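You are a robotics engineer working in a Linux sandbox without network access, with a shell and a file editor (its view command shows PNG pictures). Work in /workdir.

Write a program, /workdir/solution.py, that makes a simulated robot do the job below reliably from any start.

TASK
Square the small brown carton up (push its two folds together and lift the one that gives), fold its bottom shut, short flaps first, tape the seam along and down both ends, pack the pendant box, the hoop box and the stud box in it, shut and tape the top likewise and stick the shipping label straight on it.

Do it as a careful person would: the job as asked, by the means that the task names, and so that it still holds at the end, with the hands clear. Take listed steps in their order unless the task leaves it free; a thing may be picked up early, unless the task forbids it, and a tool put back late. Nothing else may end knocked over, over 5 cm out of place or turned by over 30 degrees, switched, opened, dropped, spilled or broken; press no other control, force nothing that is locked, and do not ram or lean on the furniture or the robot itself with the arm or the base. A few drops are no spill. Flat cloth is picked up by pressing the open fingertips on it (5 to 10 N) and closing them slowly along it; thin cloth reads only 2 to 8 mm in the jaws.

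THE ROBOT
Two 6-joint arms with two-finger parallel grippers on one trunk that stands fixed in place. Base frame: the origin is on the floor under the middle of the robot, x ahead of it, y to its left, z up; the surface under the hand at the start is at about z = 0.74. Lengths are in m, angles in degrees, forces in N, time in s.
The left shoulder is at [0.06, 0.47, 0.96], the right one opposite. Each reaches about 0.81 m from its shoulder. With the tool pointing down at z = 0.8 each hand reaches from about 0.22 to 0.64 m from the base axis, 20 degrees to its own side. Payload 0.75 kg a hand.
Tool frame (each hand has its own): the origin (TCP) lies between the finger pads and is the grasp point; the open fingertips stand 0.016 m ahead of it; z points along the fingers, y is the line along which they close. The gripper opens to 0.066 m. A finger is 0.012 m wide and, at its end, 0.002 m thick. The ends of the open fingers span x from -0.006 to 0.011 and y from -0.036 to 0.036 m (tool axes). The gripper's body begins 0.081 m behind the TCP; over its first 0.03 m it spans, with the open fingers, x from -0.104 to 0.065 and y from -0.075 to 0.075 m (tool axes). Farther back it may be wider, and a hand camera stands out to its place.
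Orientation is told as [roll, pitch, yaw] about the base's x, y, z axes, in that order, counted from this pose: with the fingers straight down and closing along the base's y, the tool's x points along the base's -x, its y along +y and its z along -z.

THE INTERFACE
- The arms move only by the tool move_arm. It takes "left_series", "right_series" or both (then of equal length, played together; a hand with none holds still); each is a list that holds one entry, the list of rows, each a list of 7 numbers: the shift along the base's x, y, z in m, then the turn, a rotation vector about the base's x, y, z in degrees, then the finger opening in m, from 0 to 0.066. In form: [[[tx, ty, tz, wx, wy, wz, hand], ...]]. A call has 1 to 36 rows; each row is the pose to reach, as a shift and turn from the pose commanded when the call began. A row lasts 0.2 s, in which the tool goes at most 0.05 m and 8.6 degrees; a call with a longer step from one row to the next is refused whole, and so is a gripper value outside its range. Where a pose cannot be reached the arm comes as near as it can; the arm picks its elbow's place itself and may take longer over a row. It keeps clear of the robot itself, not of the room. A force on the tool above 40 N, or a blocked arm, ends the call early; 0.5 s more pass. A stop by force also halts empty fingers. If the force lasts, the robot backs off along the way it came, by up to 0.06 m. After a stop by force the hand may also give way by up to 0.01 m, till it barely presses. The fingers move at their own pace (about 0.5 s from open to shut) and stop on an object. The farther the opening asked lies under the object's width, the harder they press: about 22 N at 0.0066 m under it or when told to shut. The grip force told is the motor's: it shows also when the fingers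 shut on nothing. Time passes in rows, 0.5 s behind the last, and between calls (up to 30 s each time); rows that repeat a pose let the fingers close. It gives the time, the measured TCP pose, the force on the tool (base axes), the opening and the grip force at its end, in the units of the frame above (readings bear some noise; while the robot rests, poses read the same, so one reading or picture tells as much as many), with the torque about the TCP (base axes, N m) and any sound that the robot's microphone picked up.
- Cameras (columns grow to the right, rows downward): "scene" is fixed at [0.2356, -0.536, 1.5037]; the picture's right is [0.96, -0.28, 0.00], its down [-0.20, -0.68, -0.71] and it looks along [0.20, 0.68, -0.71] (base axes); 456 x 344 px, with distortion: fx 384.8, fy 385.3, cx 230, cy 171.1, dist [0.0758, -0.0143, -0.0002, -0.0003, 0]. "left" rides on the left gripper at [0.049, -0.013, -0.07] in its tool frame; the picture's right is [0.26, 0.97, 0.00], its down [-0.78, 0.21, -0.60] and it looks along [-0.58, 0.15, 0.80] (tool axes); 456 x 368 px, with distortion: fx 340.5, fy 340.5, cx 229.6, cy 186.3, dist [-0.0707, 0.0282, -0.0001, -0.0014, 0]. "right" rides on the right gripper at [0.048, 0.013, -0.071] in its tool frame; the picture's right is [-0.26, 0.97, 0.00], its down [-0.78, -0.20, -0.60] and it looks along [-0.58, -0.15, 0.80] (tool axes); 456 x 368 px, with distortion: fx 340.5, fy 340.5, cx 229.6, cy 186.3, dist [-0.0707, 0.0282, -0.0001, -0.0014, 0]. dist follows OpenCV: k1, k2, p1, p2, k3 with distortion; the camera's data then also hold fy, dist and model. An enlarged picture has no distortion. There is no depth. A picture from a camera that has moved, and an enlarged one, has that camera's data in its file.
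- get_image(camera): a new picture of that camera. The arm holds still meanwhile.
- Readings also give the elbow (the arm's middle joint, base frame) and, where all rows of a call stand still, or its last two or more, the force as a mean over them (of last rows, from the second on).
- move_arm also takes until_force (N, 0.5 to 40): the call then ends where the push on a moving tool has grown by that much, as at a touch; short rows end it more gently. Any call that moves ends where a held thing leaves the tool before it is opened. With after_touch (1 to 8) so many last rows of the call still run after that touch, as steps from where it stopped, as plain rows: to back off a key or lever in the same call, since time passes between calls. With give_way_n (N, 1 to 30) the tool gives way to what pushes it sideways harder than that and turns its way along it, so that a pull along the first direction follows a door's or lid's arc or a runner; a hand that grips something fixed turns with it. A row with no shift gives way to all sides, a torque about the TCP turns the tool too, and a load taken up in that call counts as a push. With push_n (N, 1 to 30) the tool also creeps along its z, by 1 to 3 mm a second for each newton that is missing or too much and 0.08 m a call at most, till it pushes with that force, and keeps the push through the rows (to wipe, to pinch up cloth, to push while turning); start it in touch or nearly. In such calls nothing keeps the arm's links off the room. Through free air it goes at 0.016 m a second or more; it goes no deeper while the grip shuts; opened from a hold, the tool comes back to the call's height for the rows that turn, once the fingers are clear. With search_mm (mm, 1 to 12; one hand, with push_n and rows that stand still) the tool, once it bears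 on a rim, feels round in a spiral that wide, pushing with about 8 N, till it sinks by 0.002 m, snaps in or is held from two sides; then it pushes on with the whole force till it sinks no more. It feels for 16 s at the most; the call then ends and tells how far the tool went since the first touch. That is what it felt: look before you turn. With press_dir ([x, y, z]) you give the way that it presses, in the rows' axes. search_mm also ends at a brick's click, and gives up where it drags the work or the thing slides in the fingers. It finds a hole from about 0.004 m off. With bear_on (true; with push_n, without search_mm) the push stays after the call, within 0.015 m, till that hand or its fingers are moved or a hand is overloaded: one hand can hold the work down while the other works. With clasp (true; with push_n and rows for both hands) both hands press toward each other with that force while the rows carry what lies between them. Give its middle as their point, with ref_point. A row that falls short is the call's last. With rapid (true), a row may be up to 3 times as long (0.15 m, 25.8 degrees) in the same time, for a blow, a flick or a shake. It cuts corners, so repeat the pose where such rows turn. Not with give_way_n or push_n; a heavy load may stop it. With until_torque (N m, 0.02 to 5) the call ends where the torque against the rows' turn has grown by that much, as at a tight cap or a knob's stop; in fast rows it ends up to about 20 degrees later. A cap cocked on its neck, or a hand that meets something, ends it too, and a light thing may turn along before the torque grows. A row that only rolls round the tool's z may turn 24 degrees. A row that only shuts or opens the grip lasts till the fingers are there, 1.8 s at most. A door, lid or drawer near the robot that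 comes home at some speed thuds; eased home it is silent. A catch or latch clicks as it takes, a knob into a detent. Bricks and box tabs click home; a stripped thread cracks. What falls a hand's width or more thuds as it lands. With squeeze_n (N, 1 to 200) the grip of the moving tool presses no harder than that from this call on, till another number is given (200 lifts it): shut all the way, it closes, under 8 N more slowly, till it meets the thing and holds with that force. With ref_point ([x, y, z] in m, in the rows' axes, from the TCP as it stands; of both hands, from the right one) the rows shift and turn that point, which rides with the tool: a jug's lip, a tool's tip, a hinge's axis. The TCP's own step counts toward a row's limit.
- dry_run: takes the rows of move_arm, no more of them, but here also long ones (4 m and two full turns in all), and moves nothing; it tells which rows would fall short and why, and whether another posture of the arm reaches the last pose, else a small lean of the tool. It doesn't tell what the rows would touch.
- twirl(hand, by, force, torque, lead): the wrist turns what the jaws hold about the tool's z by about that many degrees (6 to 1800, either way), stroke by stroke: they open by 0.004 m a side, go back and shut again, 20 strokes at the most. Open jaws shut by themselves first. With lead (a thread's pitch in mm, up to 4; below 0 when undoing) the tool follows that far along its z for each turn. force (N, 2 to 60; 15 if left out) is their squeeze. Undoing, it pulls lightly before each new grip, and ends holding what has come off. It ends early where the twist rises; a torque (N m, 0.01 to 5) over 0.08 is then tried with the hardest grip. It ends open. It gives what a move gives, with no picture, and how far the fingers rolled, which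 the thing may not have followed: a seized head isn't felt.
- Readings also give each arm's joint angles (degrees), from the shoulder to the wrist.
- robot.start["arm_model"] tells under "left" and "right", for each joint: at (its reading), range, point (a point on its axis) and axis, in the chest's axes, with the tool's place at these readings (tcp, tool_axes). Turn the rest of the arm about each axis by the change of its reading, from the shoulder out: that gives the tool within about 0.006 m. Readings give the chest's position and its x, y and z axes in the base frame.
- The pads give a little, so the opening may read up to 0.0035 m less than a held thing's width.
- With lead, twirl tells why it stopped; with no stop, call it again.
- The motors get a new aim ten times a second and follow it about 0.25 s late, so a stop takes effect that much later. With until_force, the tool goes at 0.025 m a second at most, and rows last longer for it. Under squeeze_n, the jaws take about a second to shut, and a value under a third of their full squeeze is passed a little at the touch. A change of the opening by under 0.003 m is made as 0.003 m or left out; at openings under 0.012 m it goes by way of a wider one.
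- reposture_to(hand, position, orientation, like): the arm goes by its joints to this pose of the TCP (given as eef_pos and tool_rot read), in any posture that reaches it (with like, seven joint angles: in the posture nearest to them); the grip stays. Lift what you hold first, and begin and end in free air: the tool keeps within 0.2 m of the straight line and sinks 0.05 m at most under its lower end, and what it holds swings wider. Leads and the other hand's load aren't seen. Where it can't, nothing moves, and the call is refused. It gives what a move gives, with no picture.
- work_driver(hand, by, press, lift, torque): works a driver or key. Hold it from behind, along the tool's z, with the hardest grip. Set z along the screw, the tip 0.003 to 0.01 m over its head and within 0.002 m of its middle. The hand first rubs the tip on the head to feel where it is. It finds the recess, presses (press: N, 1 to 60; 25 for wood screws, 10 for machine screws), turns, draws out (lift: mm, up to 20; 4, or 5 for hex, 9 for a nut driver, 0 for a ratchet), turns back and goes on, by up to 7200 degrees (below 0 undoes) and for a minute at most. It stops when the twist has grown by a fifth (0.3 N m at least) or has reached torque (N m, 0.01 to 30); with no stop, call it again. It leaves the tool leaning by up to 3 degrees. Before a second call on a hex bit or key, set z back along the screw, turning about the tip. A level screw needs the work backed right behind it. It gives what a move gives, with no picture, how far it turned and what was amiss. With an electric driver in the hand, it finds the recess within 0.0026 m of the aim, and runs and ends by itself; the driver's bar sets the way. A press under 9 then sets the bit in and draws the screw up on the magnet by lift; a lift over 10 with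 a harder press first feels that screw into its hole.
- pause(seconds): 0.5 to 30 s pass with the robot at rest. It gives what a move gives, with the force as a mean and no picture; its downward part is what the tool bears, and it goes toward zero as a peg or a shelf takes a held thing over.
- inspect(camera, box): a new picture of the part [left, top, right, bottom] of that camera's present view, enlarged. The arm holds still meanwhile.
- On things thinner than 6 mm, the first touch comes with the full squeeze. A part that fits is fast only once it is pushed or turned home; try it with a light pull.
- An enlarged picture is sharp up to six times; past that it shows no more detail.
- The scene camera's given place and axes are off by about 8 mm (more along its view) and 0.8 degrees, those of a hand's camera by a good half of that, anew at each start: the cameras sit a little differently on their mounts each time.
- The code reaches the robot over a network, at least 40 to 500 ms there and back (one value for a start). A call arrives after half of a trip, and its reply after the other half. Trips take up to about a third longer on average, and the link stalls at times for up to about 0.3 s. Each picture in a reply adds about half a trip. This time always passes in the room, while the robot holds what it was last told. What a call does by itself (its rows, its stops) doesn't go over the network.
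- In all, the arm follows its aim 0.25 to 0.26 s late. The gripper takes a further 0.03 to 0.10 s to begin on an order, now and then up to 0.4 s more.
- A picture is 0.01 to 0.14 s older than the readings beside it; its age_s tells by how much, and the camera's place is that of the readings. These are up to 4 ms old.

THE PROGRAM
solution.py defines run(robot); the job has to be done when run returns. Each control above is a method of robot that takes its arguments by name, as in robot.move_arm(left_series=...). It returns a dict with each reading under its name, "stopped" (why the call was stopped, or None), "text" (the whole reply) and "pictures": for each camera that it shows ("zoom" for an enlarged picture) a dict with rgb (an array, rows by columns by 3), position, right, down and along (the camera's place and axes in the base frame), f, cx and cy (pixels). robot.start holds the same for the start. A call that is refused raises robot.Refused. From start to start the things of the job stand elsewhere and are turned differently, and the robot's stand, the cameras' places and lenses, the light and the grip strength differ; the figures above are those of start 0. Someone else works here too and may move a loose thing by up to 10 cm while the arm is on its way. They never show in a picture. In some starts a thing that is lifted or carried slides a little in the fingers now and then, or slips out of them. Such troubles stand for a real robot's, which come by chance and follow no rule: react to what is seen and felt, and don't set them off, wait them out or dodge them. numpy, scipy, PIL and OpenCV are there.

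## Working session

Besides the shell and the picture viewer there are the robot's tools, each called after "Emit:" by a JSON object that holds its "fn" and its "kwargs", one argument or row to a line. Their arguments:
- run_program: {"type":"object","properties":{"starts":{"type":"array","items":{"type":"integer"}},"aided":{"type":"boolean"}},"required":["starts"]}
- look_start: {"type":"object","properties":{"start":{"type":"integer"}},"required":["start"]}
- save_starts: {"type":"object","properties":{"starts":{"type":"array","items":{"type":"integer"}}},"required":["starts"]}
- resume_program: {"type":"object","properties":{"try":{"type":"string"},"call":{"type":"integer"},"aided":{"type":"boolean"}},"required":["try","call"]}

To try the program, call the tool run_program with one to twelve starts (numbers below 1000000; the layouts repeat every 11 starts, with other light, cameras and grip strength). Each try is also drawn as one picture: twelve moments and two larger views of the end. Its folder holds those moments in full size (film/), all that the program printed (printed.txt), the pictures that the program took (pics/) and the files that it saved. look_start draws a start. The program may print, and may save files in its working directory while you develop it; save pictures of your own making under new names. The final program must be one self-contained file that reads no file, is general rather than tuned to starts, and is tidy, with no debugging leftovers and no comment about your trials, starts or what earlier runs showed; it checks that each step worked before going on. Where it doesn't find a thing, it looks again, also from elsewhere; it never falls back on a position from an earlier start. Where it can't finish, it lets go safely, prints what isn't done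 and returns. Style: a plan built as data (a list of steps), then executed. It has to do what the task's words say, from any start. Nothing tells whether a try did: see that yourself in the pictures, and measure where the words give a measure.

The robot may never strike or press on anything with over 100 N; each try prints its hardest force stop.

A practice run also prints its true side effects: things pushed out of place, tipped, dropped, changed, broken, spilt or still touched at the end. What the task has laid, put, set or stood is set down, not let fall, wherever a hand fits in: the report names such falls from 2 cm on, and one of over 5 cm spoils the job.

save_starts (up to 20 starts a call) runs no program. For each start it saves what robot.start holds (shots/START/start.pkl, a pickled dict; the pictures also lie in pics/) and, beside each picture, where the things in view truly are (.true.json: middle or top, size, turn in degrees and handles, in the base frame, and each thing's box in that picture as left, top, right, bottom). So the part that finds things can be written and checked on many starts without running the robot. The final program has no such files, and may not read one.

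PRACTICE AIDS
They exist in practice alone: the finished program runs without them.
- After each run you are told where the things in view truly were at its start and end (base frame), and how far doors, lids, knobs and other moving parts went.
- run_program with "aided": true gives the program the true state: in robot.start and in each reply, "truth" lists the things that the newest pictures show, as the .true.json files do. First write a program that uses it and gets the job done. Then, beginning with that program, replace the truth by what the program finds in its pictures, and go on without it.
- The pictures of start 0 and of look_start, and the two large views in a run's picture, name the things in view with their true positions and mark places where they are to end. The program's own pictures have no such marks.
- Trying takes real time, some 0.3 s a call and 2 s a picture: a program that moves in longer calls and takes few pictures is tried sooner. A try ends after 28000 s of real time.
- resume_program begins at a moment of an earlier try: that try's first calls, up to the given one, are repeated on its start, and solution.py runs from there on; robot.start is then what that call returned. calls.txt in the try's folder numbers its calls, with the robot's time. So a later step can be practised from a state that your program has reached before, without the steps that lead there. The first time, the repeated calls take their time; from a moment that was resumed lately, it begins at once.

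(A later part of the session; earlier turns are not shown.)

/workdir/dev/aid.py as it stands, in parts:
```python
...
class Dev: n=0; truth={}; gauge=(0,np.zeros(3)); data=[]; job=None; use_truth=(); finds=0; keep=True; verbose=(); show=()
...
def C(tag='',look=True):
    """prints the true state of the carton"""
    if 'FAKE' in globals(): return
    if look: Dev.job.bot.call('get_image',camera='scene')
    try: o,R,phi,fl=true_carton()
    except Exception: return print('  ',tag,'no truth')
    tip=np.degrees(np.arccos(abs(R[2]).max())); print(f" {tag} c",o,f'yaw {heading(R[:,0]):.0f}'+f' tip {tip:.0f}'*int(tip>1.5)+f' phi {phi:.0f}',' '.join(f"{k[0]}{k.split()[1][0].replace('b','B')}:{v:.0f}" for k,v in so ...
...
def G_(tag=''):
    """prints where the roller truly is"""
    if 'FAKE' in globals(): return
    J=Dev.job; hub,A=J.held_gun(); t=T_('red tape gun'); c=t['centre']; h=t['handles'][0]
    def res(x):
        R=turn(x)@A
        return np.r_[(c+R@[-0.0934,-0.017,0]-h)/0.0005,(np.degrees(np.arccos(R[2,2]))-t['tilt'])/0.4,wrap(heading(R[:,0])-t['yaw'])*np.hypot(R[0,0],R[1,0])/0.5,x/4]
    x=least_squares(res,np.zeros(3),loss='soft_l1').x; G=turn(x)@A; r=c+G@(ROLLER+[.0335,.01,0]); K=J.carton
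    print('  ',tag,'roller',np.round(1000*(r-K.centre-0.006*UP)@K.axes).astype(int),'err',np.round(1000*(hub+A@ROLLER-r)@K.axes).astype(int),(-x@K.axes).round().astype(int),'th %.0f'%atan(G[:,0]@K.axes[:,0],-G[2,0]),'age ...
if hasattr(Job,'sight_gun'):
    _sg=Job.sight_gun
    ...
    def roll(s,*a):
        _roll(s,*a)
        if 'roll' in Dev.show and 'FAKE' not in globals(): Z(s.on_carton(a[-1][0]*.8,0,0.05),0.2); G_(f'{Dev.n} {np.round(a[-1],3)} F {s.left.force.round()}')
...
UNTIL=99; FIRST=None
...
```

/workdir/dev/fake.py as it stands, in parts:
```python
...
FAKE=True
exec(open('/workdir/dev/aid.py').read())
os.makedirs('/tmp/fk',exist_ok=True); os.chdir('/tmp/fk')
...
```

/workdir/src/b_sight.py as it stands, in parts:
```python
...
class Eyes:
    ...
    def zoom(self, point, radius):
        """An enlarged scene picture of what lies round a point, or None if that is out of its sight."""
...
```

Emit:
{"fn": "resume_program", "kwargs": {
  "try": "093_start16",
  "call": 767,
  "aided": true
}}

```text
start 16: the program ran to its end; ended at 1108 s after 61 calls; force stops 0; side effects: order carton front top is still touched; tape gun is still touched; picture: runs/095_start16/film.png
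truly, at the start (base frame, m): pendant box middle [0.284, -0.09, 0.757], turned -120.0 degrees; small brown carton inside top [0.28, 0.275, 0.818], turned -90.0 degrees; hoop box middle [0.411, -0.108, 0.757], turned -144.0 degrees; stud box middle [0.503, 0.13, 0.757], turned 129.0 degrees; shipping label middle [0.513, -0.05, 0.815], turned -90.0 degrees; small brown carton left top flap middle [0.4, 0.3, 0.748], turned to 0.0 degrees (shut 90.0, open 0.0); small brown carton front top flap middle [0.404, 0.275, 0.742], turned to 0.0 degrees (shut 90.0, open 0.0); small brown carton left wall middle [0.32, 0.3, 0.748], turned to 2.0 degrees (shut 90.0, open 0.0); small brown carton left bottom flap middle [0.24, 0.3, 0.748], turned to 0.0 degrees (shut 90.0, open 0.0); small brown carton back top flap middle [0.404, 0.125, 0.751], turned to 0.0 degrees (shut 90.0, open 0.0); red tape gun middle [0.354, 0.504, 0.769], turned 10.0 degrees; small brown carton back wall middle [0.32, 0.125, 0.751], turned to 178.0 degrees (shut 90.0, open 0.0); small brown carton right top flap middle [0.4, 0.1, 0.744], turned to -0.0 degrees (shut 90.0, open 0.0); small brown carton right wall middle [0.32, 0.1, 0.744], turned to 2.0 degrees (shut 90.0, open 0.0); small brown carton back bottom flap middle [0.236, 0.125, 0.751], turned to 0.0 degrees (shut 90.0, open 0.0); leaflet middle [0.689, 0.28, 0.873], turned -90.0 degrees
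truly, at the end (base frame, m): small brown carton middle [0.464, 0.082, 0.787], turned -100.0 degrees; shipping label middle [0.513, -0.05, 0.815], turned -90.0 degrees; small brown carton front top flap middle [0.426, 0.089, 0.833], turned to 90.3 degrees (shut 90.0, open 0.0); small brown carton right top flap middle [0.376, 0.033, 0.829], turned to 90.0 degrees (shut 90.0, open 0.0); small brown carton back top flap middle [0.35, 0.103, 0.833], turned to 90.1 degrees (shut 90.0, open 0.0); red tape gun middle [0.432, 0.342, 0.883], turned -105.0 degrees; small brown carton right wall middle [0.369, -0.004, 0.787], turned to 89.7 degrees (shut 90.0, open 0.0); small brown carton back wall middle [0.312, 0.11, 0.787], turned to 90.3 degrees (shut 90.0, open 0.0); label feeder middle [0.551, -0.05, 0.777], turned -90.0 degrees; leaflet middle [0.689, 0.28, 0.873], turned -90.0 degrees; black fan pendant middle [0.455, -0.315, 0.77], turned -90.0 degrees; gold fan pendant middle [0.491, -0.315, 0.77], turned -90.0 degrees; copper fan pendant middle [0.527, -0.315, 0.77], turned -90.0 degrees; black fan pendant middle [0.563, -0.315, 0.77], turned -90.0 degrees; gold fan pendant middle [0.599, -0.315, 0.77], turned -90.0 degrees
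truly, parts that move: small brown carton left top flap turns from 90 (shut) to 0 (open) degrees: 0 at the start, 0 to 90 on the way, 90 at the end; small brown carton front top flap turns from 90 (shut) to 0 (open) degrees: 0 at the start, 0 to 90.3 on the way, 90.3 at the end; small brown carton left wall turns from 90 (shut) to 0 (open) degrees: 2 at the start, 2 to 89.8 on the way, 89.8 at the end; small brown carton left bottom flap turns from 90 (shut) to 0 (open) degrees: 0 at the start, 0 to 0 on the way, 0 at the end; small brown carton back top flap turns from 90 (shut) to 0 (open) degrees: 0 at the start, 0 to 90.3 on the way, 90.1 at the end; small brown carton back wall turns from 90 (shut) to 0 (open) degrees: 178 at the start, 90.2 to 178 on the way, 90.3 at the end; small brown carton right top flap turns from 90 (shut) to 0 (open) degrees: -0 at the start, -0 to 90 on the way, 90 at the end; small brown carton right wall turns from 90 (shut) to 0 (open) degrees: 2 at the start, 2 to 89.8 on the way, 89.7 at the end
# 780 heard: rip
   781 [ 0.075  0.012 14.     0.    10.   ] F [ 4. -9.  5.] roller [81 -9 11] err [-5  4 -1] [ 0  1 -1] th 15 age 0
== 31 ('start_tape',) done: call 782 t 1052
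   # 784 heard: rip
   785 [ 0.04   0.012 18.     0.    10.   ] F [ 3. -8.  5.] roller [43 -2 11] err [-5  2 -1] [0 2 1] th 17 age 0
   # 786 heard: rip, rip
   787 [-0.01   0.012 24.     0.    10.   ] F [ 4. -7.  4.] roller [-11  -3  12] err [-6  2 -2] [0 2 1] th 21 age 0
   # 788 heard: rip, rip
   789 [-0.07   0.012 38.     0.    10.   ] F [ 6. -4.  4.] roller [-73  -5  12] err [-6  6 -3] [1 2 1] th 31 age 0
  f56 carton sr q0.62 [0.387 0.102] [-102, 91, 90, 90, 90, 92] err [-2, -1, 1, 1, 0, 0, 0, 1] 1s
  fold 2: 90 true 90
  fold 3: 90 true 90
== 32 ('run_tape',) done: call 800 t 1077
  c [0.389 0.103 0.787] yaw -103 phi 90 bt:90 ft:90 rt:90
   # 802 heard: rip
   803 [-0.122 -0.003 63.   ] F [-7. -3. -3.] roller [-127    2   -7] err [-2  4 -3] [0 1 1] th 61 age 0
   805 [-0.13  -0.018 63.   ] F [ 2. -1. -0.] roller [-134   -6  -22] err [-3  5 -4] [0 1 2] th 62 age 0
   807 [-0.116 -0.018 63.    -7.5  ] F [ 0.  6. -1.] roller [-117  -14  -35] err [ 9  5 13] [ 1 -5  1] th 63 age 0
   809 [-0.116 -0.052 63.    -7.5  ] F [-5.  5.  1.] roller [-116  -11  -66] err [ 9  4 14] [-1 -5  1] th 63 age 0
   811 [-0.135 -0.052 63.   ] F [ -0.  -1. -11.] roller [-155   -1  -72] err [11  4 12] [ 0 -5  1] th 55 age 0
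   813 [-0.13  -0.018 63.   ] F [ 6.  2. -9.] roller [-144   -7  -37] err [ 8  5 11] [ 0 -5  1] th 56 age 0
   815 [-0.116 -0.018 63.    -9.   ] F [-5.  6. -1.] roller [-116  -18  -37] err [11  6 17] [-3 -6  3] th 63 age 0
   817 [-0.116 -0.052 63.    -9.   ] F [-4.  7.  1.] roller [-116  -14  -68] err [11  6 16] [-3 -6  3] th 64 age 0
   819 [-0.135 -0.052 63.   ] F [  2.  -0. -10.] roller [-154   -9  -75] err [12  7 14] [-2 -6  4] th 55 age 0
   821 [-0.13  -0.018 63.   ] F [ -1.   1. -12.] roller [-149   -5  -39] err [13  8 15] [-2 -6  4] th 54 age 0
   823 [ -0.116  -0.018  63.    -10.5  ] F [-2.  5.  0.] roller [-108  -24  -37] err [10  6 17] [-4 -6  4] th 65 age 0
   825 [ -0.116  -0.052  63.    -10.5  ] F [-5.  7.  1.] roller [-109  -19  -67] err [11  6 18] [-3 -7  3] th 65 age 0
   # 826 heard: snap
   827 [-0.135 -0.052 63.   ] F [  5.   0. -11.] roller [-155   -9  -75] err [13  7 15] [-3 -6  4] th 55 age 0
STOP ('end_tape',) Failed('the tape does not stick to the wall') <string>:5 i_tape.py:159 i_tape.py:139
  c [0.386 0.093 0.787] yaw -101 phi 90 bt:90 ft:90 lt:90 rt:90
```

```bash
cd /workdir; head -18 runs/095*/printed.txt | cut -c1-150; python3 - <<'E'
import cv2,glob,numpy as np
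F=sorted(glob.glob('/workdir/runs/095_start16/pics/*zoom.png')); print([f[-12:-9] for f in F])
ims=[cv2.imread(f) for f in F[-13:]]
ims=[ims[k] for k in (0,1,2,3,4,5,11,12)]
cv2.imwrite('/workdir/pics/m.png',np.vstack([np.hstack([i[:340,:450] for i in ims[:4]]),np.hstack([i[:340,:450] for i in ims[4:8]])]))
E
```

```text
resumed 093_start16/mark_30_10 0.12
   771 [ 0.13 -0.04  8.  ] F [  6. -16.  -4.] roller [134  -2 -43] err [-3  2 -3] [0 1 1] th 9 age 0
   # 772 heard: rip
   773 [ 0.116 -0.04   8.     6.3  ] F [-7. 10. -7.] roller [117   7 -43] err [-25   5   2] [ 0  8 -1] th 5 age 0
   # 774 heard: rip
   775 [ 0.116 -0.006  8.     6.3  ] F [-2. -3. -8.] roller [116   5 -12] err [-24   5   2] [ 0  7 -1] th 4 age 0
   777 [ 0.083  0.022 12.   ] F [  6. -12.  -2.] roller [87 -2 19] err [-3  3  0] [0 1 2] th 13 age 0
   # 778 heard: rip
   779 [ 0.083  0.012 12.     0.    10.   ] F [ 1. -0.  8.] roller [86 -8 11] err [-4  5  0] [ 1  1 -2] th 12 age 0
   # 780 heard: rip
   781 [ 0.075  0.012 14.     0.    10.   ] F [ 4. -9.  5.] roller [81 -9 11] err [-5  4 -1] [ 0  1 -1] th 15 age 0
== 31 ('start_tape',) done: call 782 t 1052
   # 784 heard: rip
   785 [ 0.04   0.012 18.     0.    10.   ] F [ 3. -8.  5.] roller [43 -2 11] err [-5  2 -1] [0 2 1] th 17 age 0
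   # 786 heard: rip, rip
   787 [-0.01   0.012 24.     0.    10.   ] F [ 4. -7.  4.] roller [-11  -3  12] err [-6  2 -2] [0 2 1] th 21 age 0
   # 788 heard: rip, rip
   789 [-0.07   0.012 38.     0.    10.   ] F [ 6. -4.  4.] roller [-73  -5  12] err [-6  6 -3] [1 2 1] th 31 age 0
['844', '846', '848', '850', '852', '854', '858', '860', '862', '871', '876', '878', '880', '882', '884', '886', '888', '890', '892', '894', '896', '898', '900']
```

View /workdir/pics/m.png

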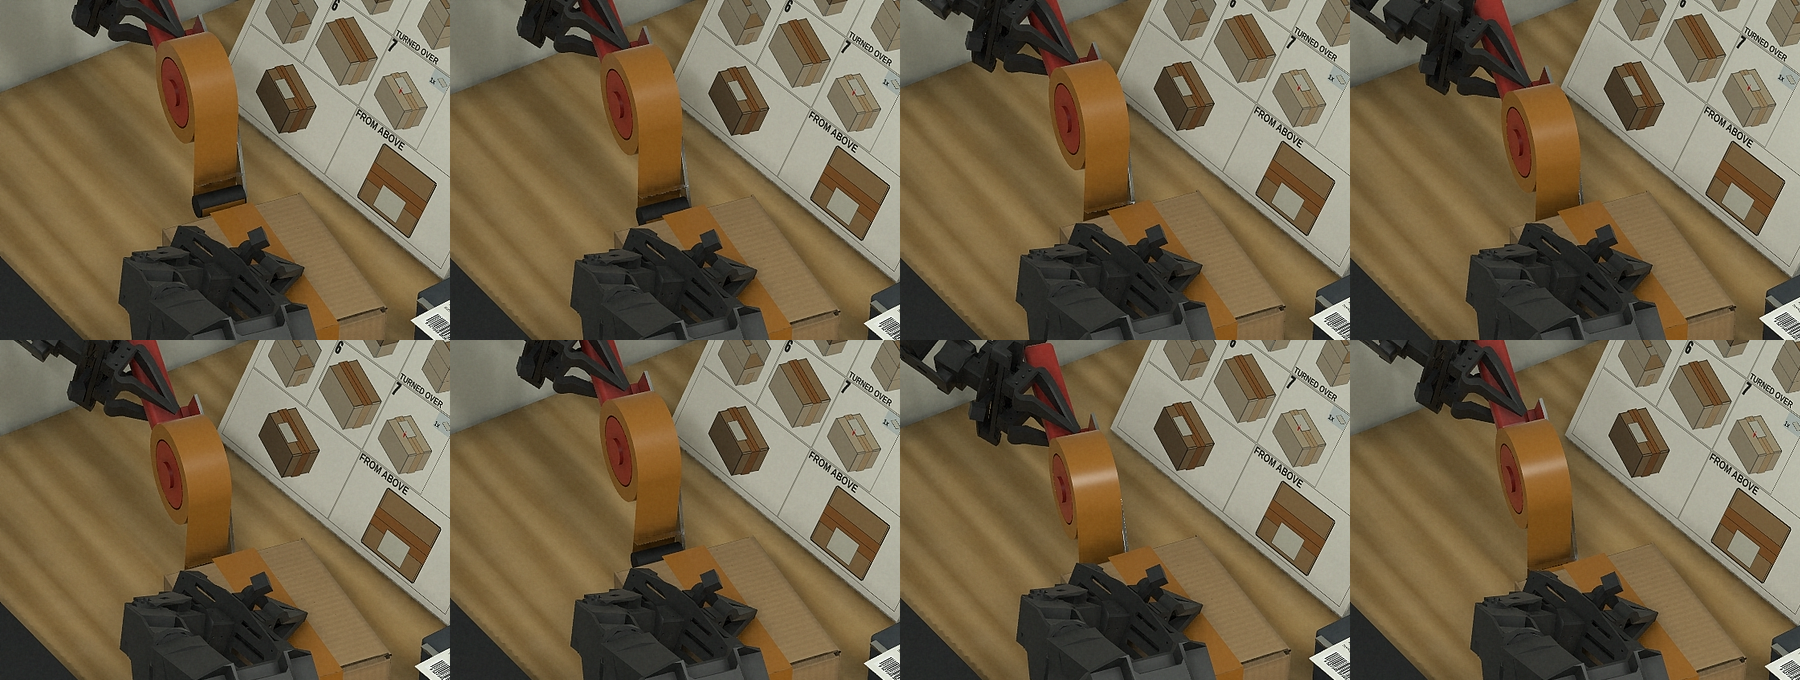

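```bash
cd /workdir; python3 - <<'E'
s=open('dev/aid.py').read()
s=s.replace("""'age',Dev.n-t['n'])
if hasattr""","""'axis u,z',np.degrees(G[:,2]@K.axes)[[0,2]].round().astype(int))
if hasattr""")
open('dev/aid.py','w').write(s)
E
cat > dev/x.py <<'E'
Dev.show=('roll',); Dev.verbose=(); UNTIL=33
def e_(s):
    s.roll((-0.078, RADIUS, 50, 0, 7), (-0.09, RADIUS, 58, 0, 5), (-0.11, 0.003, 61), (-0.122, -0.003, 63))
    a=s.aside; s.aside=a+.014
    s.roll((-.13,-.008,63)); s.aside=a+.014
    for f in (3,5,7.5): s.roll((-WALL,-.008,63,-f))
    for z in (-.016,-.024,-.032,-.04,-.048): s.roll((-WALL,z,63,-7.5))
    C()
Job.end_tape=e_
E
```

```text
(no output)
```

Emit:
{"fn": "resume_program", "kwargs": {
  "try": "095_start16",
  "call": 800,
  "aided": true
}}

```text
start 16: the program ran to its end; ended at 1097 s after 23 calls; force stops 0; side effects: order carton front top is still touched; tape gun is still touched; picture: runs/096_start16/film.png
truly, at the start (base frame, m): pendant box middle [0.284, -0.09, 0.757], turned -120.0 degrees; small brown carton inside top [0.28, 0.275, 0.818], turned -90.0 degrees; hoop box middle [0.411, -0.108, 0.757], turned -144.0 degrees; stud box middle [0.503, 0.13, 0.757], turned 129.0 degrees; shipping label middle [0.513, -0.05, 0.815], turned -90.0 degrees; small brown carton left top flap middle [0.4, 0.3, 0.748], turned to 0.0 degrees (shut 90.0, open 0.0); small brown carton front top flap middle [0.404, 0.275, 0.742], turned to 0.0 degrees (shut 90.0, open 0.0); small brown carton left wall middle [0.32, 0.3, 0.748], turned to 2.0 degrees (shut 90.0, open 0.0); small brown carton left bottom flap middle [0.24, 0.3, 0.748], turned to 0.0 degrees (shut 90.0, open 0.0); small brown carton back top flap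 middle [0.404, 0.125, 0.751], turned to 0.0 degrees (shut 90.0, open 0.0); red tape gun middle [0.354, 0.504, 0.769], turned 10.0 degrees; small brown carton back wall middle [0.32, 0.125, 0.751], turned to 178.0 degrees (shut 90.0, open 0.0); small brown carton right top flap middle [0.4, 0.1, 0.744], turned to -0.0 degrees (shut 90.0, open 0.0); small brown carton right wall middle [0.32, 0.1, 0.744], turned to 2.0 degrees (shut 90.0, open 0.0); small brown carton back bottom flap middle [0.236, 0.125, 0.751], turned to 0.0 degrees (shut 90.0, open 0.0); leaflet middle [0.689, 0.28, 0.873], turned -90.0 degrees
truly, at the end (base frame, m): small brown carton middle [0.466, 0.088, 0.787], turned -102.0 degrees; shipping label middle [0.513, -0.05, 0.815], turned -90.0 degrees; small brown carton right top flap middle [0.377, 0.042, 0.829], turned to 90.0 degrees (shut 90.0, open 0.0); small brown carton front top flap middle [0.429, 0.096, 0.833], turned to 90.3 degrees (shut 90.0, open 0.0); small brown carton back top flap middle [0.353, 0.112, 0.833], turned to 90.2 degrees (shut 90.0, open 0.0); red tape gun middle [0.445, 0.317, 0.881], turned -105.0 degrees; small brown carton right wall middle [0.369, 0.005, 0.787], turned to 89.8 degrees (shut 90.0, open 0.0); small brown carton back wall middle [0.316, 0.12, 0.787], turned to 90.2 degrees (shut 90.0, open 0.0); small brown carton left wall middle [0.412, 0.204, 0.787], turned to 89.8 degrees (shut 90.0, open 0.0); label feeder middle [0.551, -0.05, 0.777], turned -90.0 degrees; leaflet middle [0.689, 0.28, 0.873], turned -90.0 degrees; black fan pendant middle [0.455, -0.315, 0.77], turned -90.0 degrees; gold fan pendant middle [0.491, -0.315, 0.77], turned -90.0 degrees; copper fan pendant middle [0.527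, -0.315, 0.77], turned -90.0 degrees; black fan pendant middle [0.563, -0.315, 0.77], turned -90.0 degrees; gold fan pendant middle [0.599, -0.315, 0.77], turned -90.0 degrees
truly, parts that move: small brown carton left top flap turns from 90 (shut) to 0 (open) degrees: 0 at the start, 0 to 90 on the way, 90 at the end; small brown carton front top flap turns from 90 (shut) to 0 (open) degrees: 0 at the start, 0 to 90.3 on the way, 90.3 at the end; small brown carton left wall turns from 90 (shut) to 0 (open) degrees: 2 at the start, 2 to 89.8 on the way, 89.8 at the end; small brown carton left bottom flap turns from 90 (shut) to 0 (open) degrees: 0 at the start, 0 to 0 on the way, 0 at the end; small brown carton back top flap turns from 90 (shut) to 0 (open) degrees: 0 at the start, 0 to 90.3 on the way, 90.2 at the end; small brown carton back wall turns from 90 (shut) to 0 (open) degrees: 178 at the start, 90.2 to 178 on the way, 90.2 at the end; small brown carton right top flap turns from 90 (shut) to 0 (open) degrees: -0 at the start, -0 to 90 on the way, 90 at the end; small brown carton right wall turns from 90 (shut) to 0 (open) degrees: 2 at the start, 2 to 89.8 on the way, 89.8 at the end
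resumed 095_start16/mark_32_10 0.00
   # 802 heard: rip
   803 [-0.122 -0.003 63.   ] F [-7. -3. -2.] roller [-127    2   -7] err [-2  3 -3] [0 1 1] th 61 axis u,z [-1  0]
   805 [-0.13  -0.008 63.   ] F [-7. -4. -2.] roller [-136   10  -13] err [-1  5 -3] [0 1 1] th 61 axis u,z [-1  0]
   807 [-0.116 -0.008 63.    -3.   ] F [1. 3. 0.] roller [-116    6  -14] err [0 5 0] [0 0 1] th 64 axis u,z [-2  1]
   # 808 heard: rip
   809 [-0.116 -0.008 63.    -5.   ] F [-6.  2. -2.] roller [-118    5  -23] err [ 8  4 11] [ 1 -5  0] th 61 axis u,z [-1  2]
   811 [-0.116 -0.008 63.    -7.5  ] F [-4.  6. -1.] roller [-116    5  -23] err [ 8  3 12] [ 1 -5  0] th 63 axis u,z [-2  2]
   813 [-0.116 -0.016 63.    -7.5  ] F [2. 9. 0.] roller [-116    5  -29] err [ 8  4 12] [ 1 -5  0] th 64 axis u,z [-2  2]
   815 [-0.116 -0.024 63.    -7.5  ] F [4. 7. 1.] roller [-116    4  -38] err [ 8  4 11] [ 1 -5  0] th 64 axis u,z [-2  2]
   # 816 heard: rip
   817 [-0.116 -0.032 63.    -7.5  ] F [2. 7. 1.] roller [-117    4  -48] err [ 9  4 13] [ 1 -5  0] th 63 axis u,z [-2  2]
   # 818 heard: snap, rip
   819 [-0.116 -0.04  63.    -7.5  ] F [-2.  6.  1.] roller [-116    4  -53] err [ 8  3 12] [ 0 -5  0] th 64 axis u,z [-2  2]
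   # 820 heard: rip
   821 [-0.116 -0.048 63.    -7.5  ] F [-5.  5.  1.] roller [-115    4  -60] err [ 7  4 11] [ 1 -5  0] th 64 axis u,z [-2  2]
  c [0.388 0.102 0.787] yaw -103 phi 90 bt:90 ft:90 lt:90 rt:90
== 33 ('end_tape',) done: call 823 t 1097
```

```bash
cd /workdir; wc -l src/*.py dev/*.py
```

```text
   435 src/a_motion.py
   205 src/b_sight.py
   157 src/c_fit.py
   213 src/d_things.py
   149 src/e_job.py
    65 src/f_boxes.py
    87 src/g_erect.py
   110 src/g_move.py
   101 src/h_close.py
   178 src/i_tape.py
    54 src/j_pack.py
   101 src/k_label.py
    26 src/y_plan.py
   206 dev/aid.py
     5 dev/cal.py
    28 dev/data.py
    68 dev/fake.py
    12 dev/fakes.py
    27 dev/finds.py
     8 dev/k1.py
    12 dev/lay.py
     9 dev/look.py
    14 dev/mont.py
    10 dev/off.py
    16 dev/rect.py
     9 dev/refit.py
    11 dev/stiff.py
    17 dev/t5.py
     9 dev/x.py
    32 dev/x049.py
    16 dev/x055.py
    22 dev/x057.py
    19 dev/x065.py
    17 dev/x068.py
  2448 total
```

```bash
cd /workdir; cat src/i_tape.py
```

```text
# ---------------------------------------------------------------- taping

PINCH = HANDLE + [0.01, 0, -0.013]      # where the fingertips hold the gun
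NOSE = np.array([0.12, -0.06, -0.027])  # the corner on which it pivots as it is lifted
HANG = 50                               # it turns in the fingers till its handle rests on the gripper, at this lean
GUN_GRIPS = list(itertools.product((12, 6, 18), (0, 6, -6, 12, -12)))     # the hand's lean and swing
GRIP_STIFFNESS = 0.14                   # N m for each degree that the gun bends in the fingers
RADIUS = 0.0125                         # of the roller
WALL = HALF_LONG + CARD + RADIUS
TAB = 0.052                             # how far the tape goes down the ends
GUN_BALLS = np.array([(0, 0, 0, .06), (.06, -.04, 0, .032), (.105, -.057, -.014, .019), (.105, -.057, .014, .019),
                      *[(x, -.027, 0, .018) for x in (-.08, -.11, -.14, -.172)]])


class Taping(Folding):
    def gun_route(self, values, lean, swing):
        """From above the handle, to the grip, and up with the gun."""
        flat, axes = spin(values[2] + swing), tilt(values[2] + swing, lean, 180)
        nose = at_height(values, GUN_LEVEL) + spin(values[2]) @ PINCH + flat @ (NOSE - PINCH)
        arch = [by_tip(nose + flat @ pitch(rise) @ (PINCH - NOSE), axes) for rise in np.linspace(0, HANG - lean, 4)]
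        return [(arch[0][0] + 0.06 * UP, axes, 0.05), *arch, (arch[-1][0] + 0.03 * UP, axes)]

    def holds_gun(self):
        return 0.015 < self.left.width < 0.03

    def take_gun(self):
        bot, left = self.bot, self.left
        _, poses = self.approach(self.gun, lambda _, *grip: self.gun_route(self.gun.values, *grip),
                                 [(left, *grip) for grip in GUN_GRIPS], ['table'])
        bot.fly(left, (poses[1][0] + 0.03 * UP,), step=0.015)
        bot.settle({left: left.p})
        bot.go(left, poses[1], step=0.008)
        bot.grip(left, 0, squeeze_n=12)
        bot.go(left, *poses[2:], step=0.012)
        bot.grip(left, 0, squeeze_n=200)
        if not self.holds_gun():
            raise Failed('the tape gun is not in the hand')
        del bot.blocks['tape gun']
        self.gun_taken = poses, left.q
        self.hold_gun(PINCH - TIP * tilt(0, HANG, 180)[:, 2], tilt(0, HANG, 180))

    def hold_gun(self, place, axes):
        """Notes the pose of the tool in the axes of the gun."""
        self.gun_grip, self.left.load = (place, axes), np.c_[(GUN_BALLS[:, :3] - place) @ axes, GUN_BALLS[:, 3]]

    def held_gun(self):
        """The hub and the axes of the gun in the hand."""
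        axes = self.left.rot @ self.gun_grip[1].T
        return self.left.pos - axes @ self.gun_grip[0], axes

    def sight_gun(self, view, spread):
        """Sees how the gun sits in the fingers. The spread is that of its shift and turn about the grip."""
        left, (hub, axes) = self.left, self.held_gun()

        def pose(values):
            turned = axes @ turn(values[3:])
            return hub + axes @ (PINCH + values[:3]) - turned @ PINCH, turned

        def shape(values):
            return placed(GUN, *pose(values))

        guesses = np.vstack([np.zeros(6), *[1.4 * sense * np.diag(spread)[[0, 2, 4]] for sense in (1, -1)]])
        fits = [fit([view], shape, fit([view], shape, guess, spread), spread) for guess in guesses]
        hub, axes = pose(max(fits, key=lambda values: agreement([view], shape(values)) - norm(values / spread) / 100))
        self.hold_gun((left.pos - hub) @ axes, axes.T @ left.rot)

    def roller(self):
        """Where the roller is: along the seam, across it and above the top."""
        hub, axes = self.held_gun()
        return (hub + axes @ ROLLER - self.on_carton(0, 0, 1.5 * CARD)) @ self.carton.axes

    def at_roller(self, u, z, lean, inward=0.0, down=0.0):
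        """The pose that has the roller so far along the seam and above the top, the handle leaning ahead,
        and the roller pushing toward the left and down with those forces."""
        along = self.carton.axes[:, 0]
        axes = frame(-self.carton.axes[:, 1], sin(lean) * along - cos(lean) * UP)
        roller, force = self.on_carton(u, self.aside, z + 1.5 * CARD), -inward * along - down * UP
        bend = np.cross(axes @ (ROLLER - PINCH), force) @ axes[:, 2] / GRIP_STIFFNESS
        axes = axes @ spin(bend)
        return self.left.pressing((roller + axes @ (self.gun_grip[0] - ROLLER), axes @ self.gun_grip[1]), force, roller)

    def raise_gun(self):
        """Brings the gun upright to the carton's right end."""
        self.aside = 0
        self.bot.travel(self.left, [self.at_roller(0.14, 0, 10), self.at_roller(0.135, -TAB, 8)], ['carton'])
        self.sight_gun(self.eyes.look(self.left), [0.008, 0.002, 0.002, 3, 5, 4])
        self.sight_gun(self.eyes.zoom(self.held_gun()[0], 0.16), [0.003, 0.002, 0.005, 2, 2, 1])

    def press_top(self, u, stops):
        """The right finger comes down on the top through stops (across, up and lean) and bears on it beside the seam."""
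        bot, right = self.bot, self.right

        def route(hand, swing):
            return [flank(self.on_carton(u, n, z), self.carton.values[2] + 90 + swing, lean, 0) for n, z, lean in (*stops, (0.018, 0.006, 66))]

        poses = route(*self.choose(route, [(right, swing) for swing in range(10, 41, 5)], ['carton']) or (right, 40))
        bot.travel(right, poses, ['carton'])
        bot.fly(right, poses[1], step=0.015)
        bot.settle({right: right.p})
        bot.go(right, *poses[2:-1], right.pressing(poses[-1], -15 * UP, self.on_carton(u, 0.018, 0.006)), step=0.008, swing=3)
        self.watch(90, 90, (90, 25, 90), (90, 25, 90))
        return poses

    def hold_top(self):
        """A finger lies across both long flaps and holds them shut and the carton in its place."""
        for reach in (0, 0.006, 0.01):
            self.find(self.carton, ())
            poses = self.press_top(0, [(0.035, 0.1, 66), (0.053 + reach, 0.085, 63), (0.053 + reach, 0.06, 63),
                                       (0.034 + reach, 0.04, 68), (0.024, 0.02, 70), (0.02, 0.012, 68)])
            if self.carton.folds[2:].min() > 60:
                return
            self.bot.go(self.right, *poses[-2::-1], step=0.012, swing=3)
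            self.carton.values[6:] = 50, 35
        raise Failed('the long flaps do not stay under the finger')

    def let_top_go(self):
        right, axes = self.right, self.right.rot
        self.bot.go(right, (right.pos + 0.012 * UP, axes),
                    (right.pos + 0.06 * UP - 0.06 * self.carton.axes[:, 1], tilt(heading(axes[:, 2]), 56, 180)), step=0.012, swing=3)

    def roll(self, *stops):
        """Rolls through stops. Away from the walls, it steers the next ones back to the seam."""
        self.bot.go(self.left, *[self.at_roller(*stop) for stop in stops], step=0.007, swing=2.5)
        if not any(stops[-1][3:4]):
            self.aside = np.clip(self.aside - 0.7 * self.roller()[1], -0.012, 0.012)

    def tape_wall(self, end, lean, start, stop, forces):
        """Rolls over an end wall, and again harder unless the tape is heard to come off its roll."""
        for force in forces:
            self.roll((end * 0.13, start, lean))
            self.bot.heard = ''
            self.roll((end * WALL, start, lean, end * force))
            self.roll((end * WALL, stop, lean, end * force))
            if 'rip' in self.bot.heard:
                return force
            self.roll((end * 0.135, stop, lean))
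        raise Failed('the tape does not stick to the wall')

    def start_tape(self):
        """Sticks the tape's end on the right wall and rolls up over the edge."""
        self.bot.fly(self.left, self.at_roller(0.135, -TAB, 8), step=0.01)
        self.tape_wall(1, 8, -TAB, -0.006, (6.3, 7.5, 9))
        self.roll((0.112, 0.012, 9, 2), (0.1, 0.022, 10), (0.083, 0.022, 12))
        self.roll((0.083, RADIUS, 12, 0, 10))
        self.roll((0.075, RADIUS, 14, 0, 10))

    def run_tape(self):
        """Rolls along the seam, and the right hand takes hold again behind the gun."""
        self.let_top_go()
        for u, lean in ((0.04, 18), (-0.01, 24), (-0.07, 38)):
            self.roll((u, RADIUS, lean, 0, 10))
        self.press_top(0.025, [(0, 0.06, 66), (0.018, 0.025, 66)])

    def end_tape(self):
        """Rolls over the left edge and down the wall, and tilts the blade into the tape."""
        self.roll((-0.078, RADIUS, 50, 0, 7), (-0.09, RADIUS, 58, 0, 5), (-0.11, 0.003, 61), (-0.122, -0.003, 63))
        force = self.tape_wall(-1, 63, -0.018, -TAB, (7.5, 9, 10.5))
        for lean in (50, 38, 30):
            if 'snap' not in self.bot.heard:
                self.roll((-WALL, -TAB, lean, -force))
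        if 'snap' not in self.bot.heard:
            raise Failed('the tape is not cut')
        self.bot.fly(self.left, self.at_roller(-0.15, -0.04, 42), self.at_roller(-0.19, 0.03, 42), step=0.012)
        self.let_top_go()
        self.park(self.right)

    def lay_gun(self):
        """Lays the gun down where it was, nose first."""
        bot, left, ((above, *arch), posture) = self.bot, self.left, self.gun_taken
        bot.move_joints(left, posture)
        left.load = NOTHING
        bot.go(left, *arch[-2::-1], step=0.008)
        bot.grip(left, 0.05)
        bot.fly(left, above, step=0.015)
        self.park(left)
        self.find(self.gun)
```

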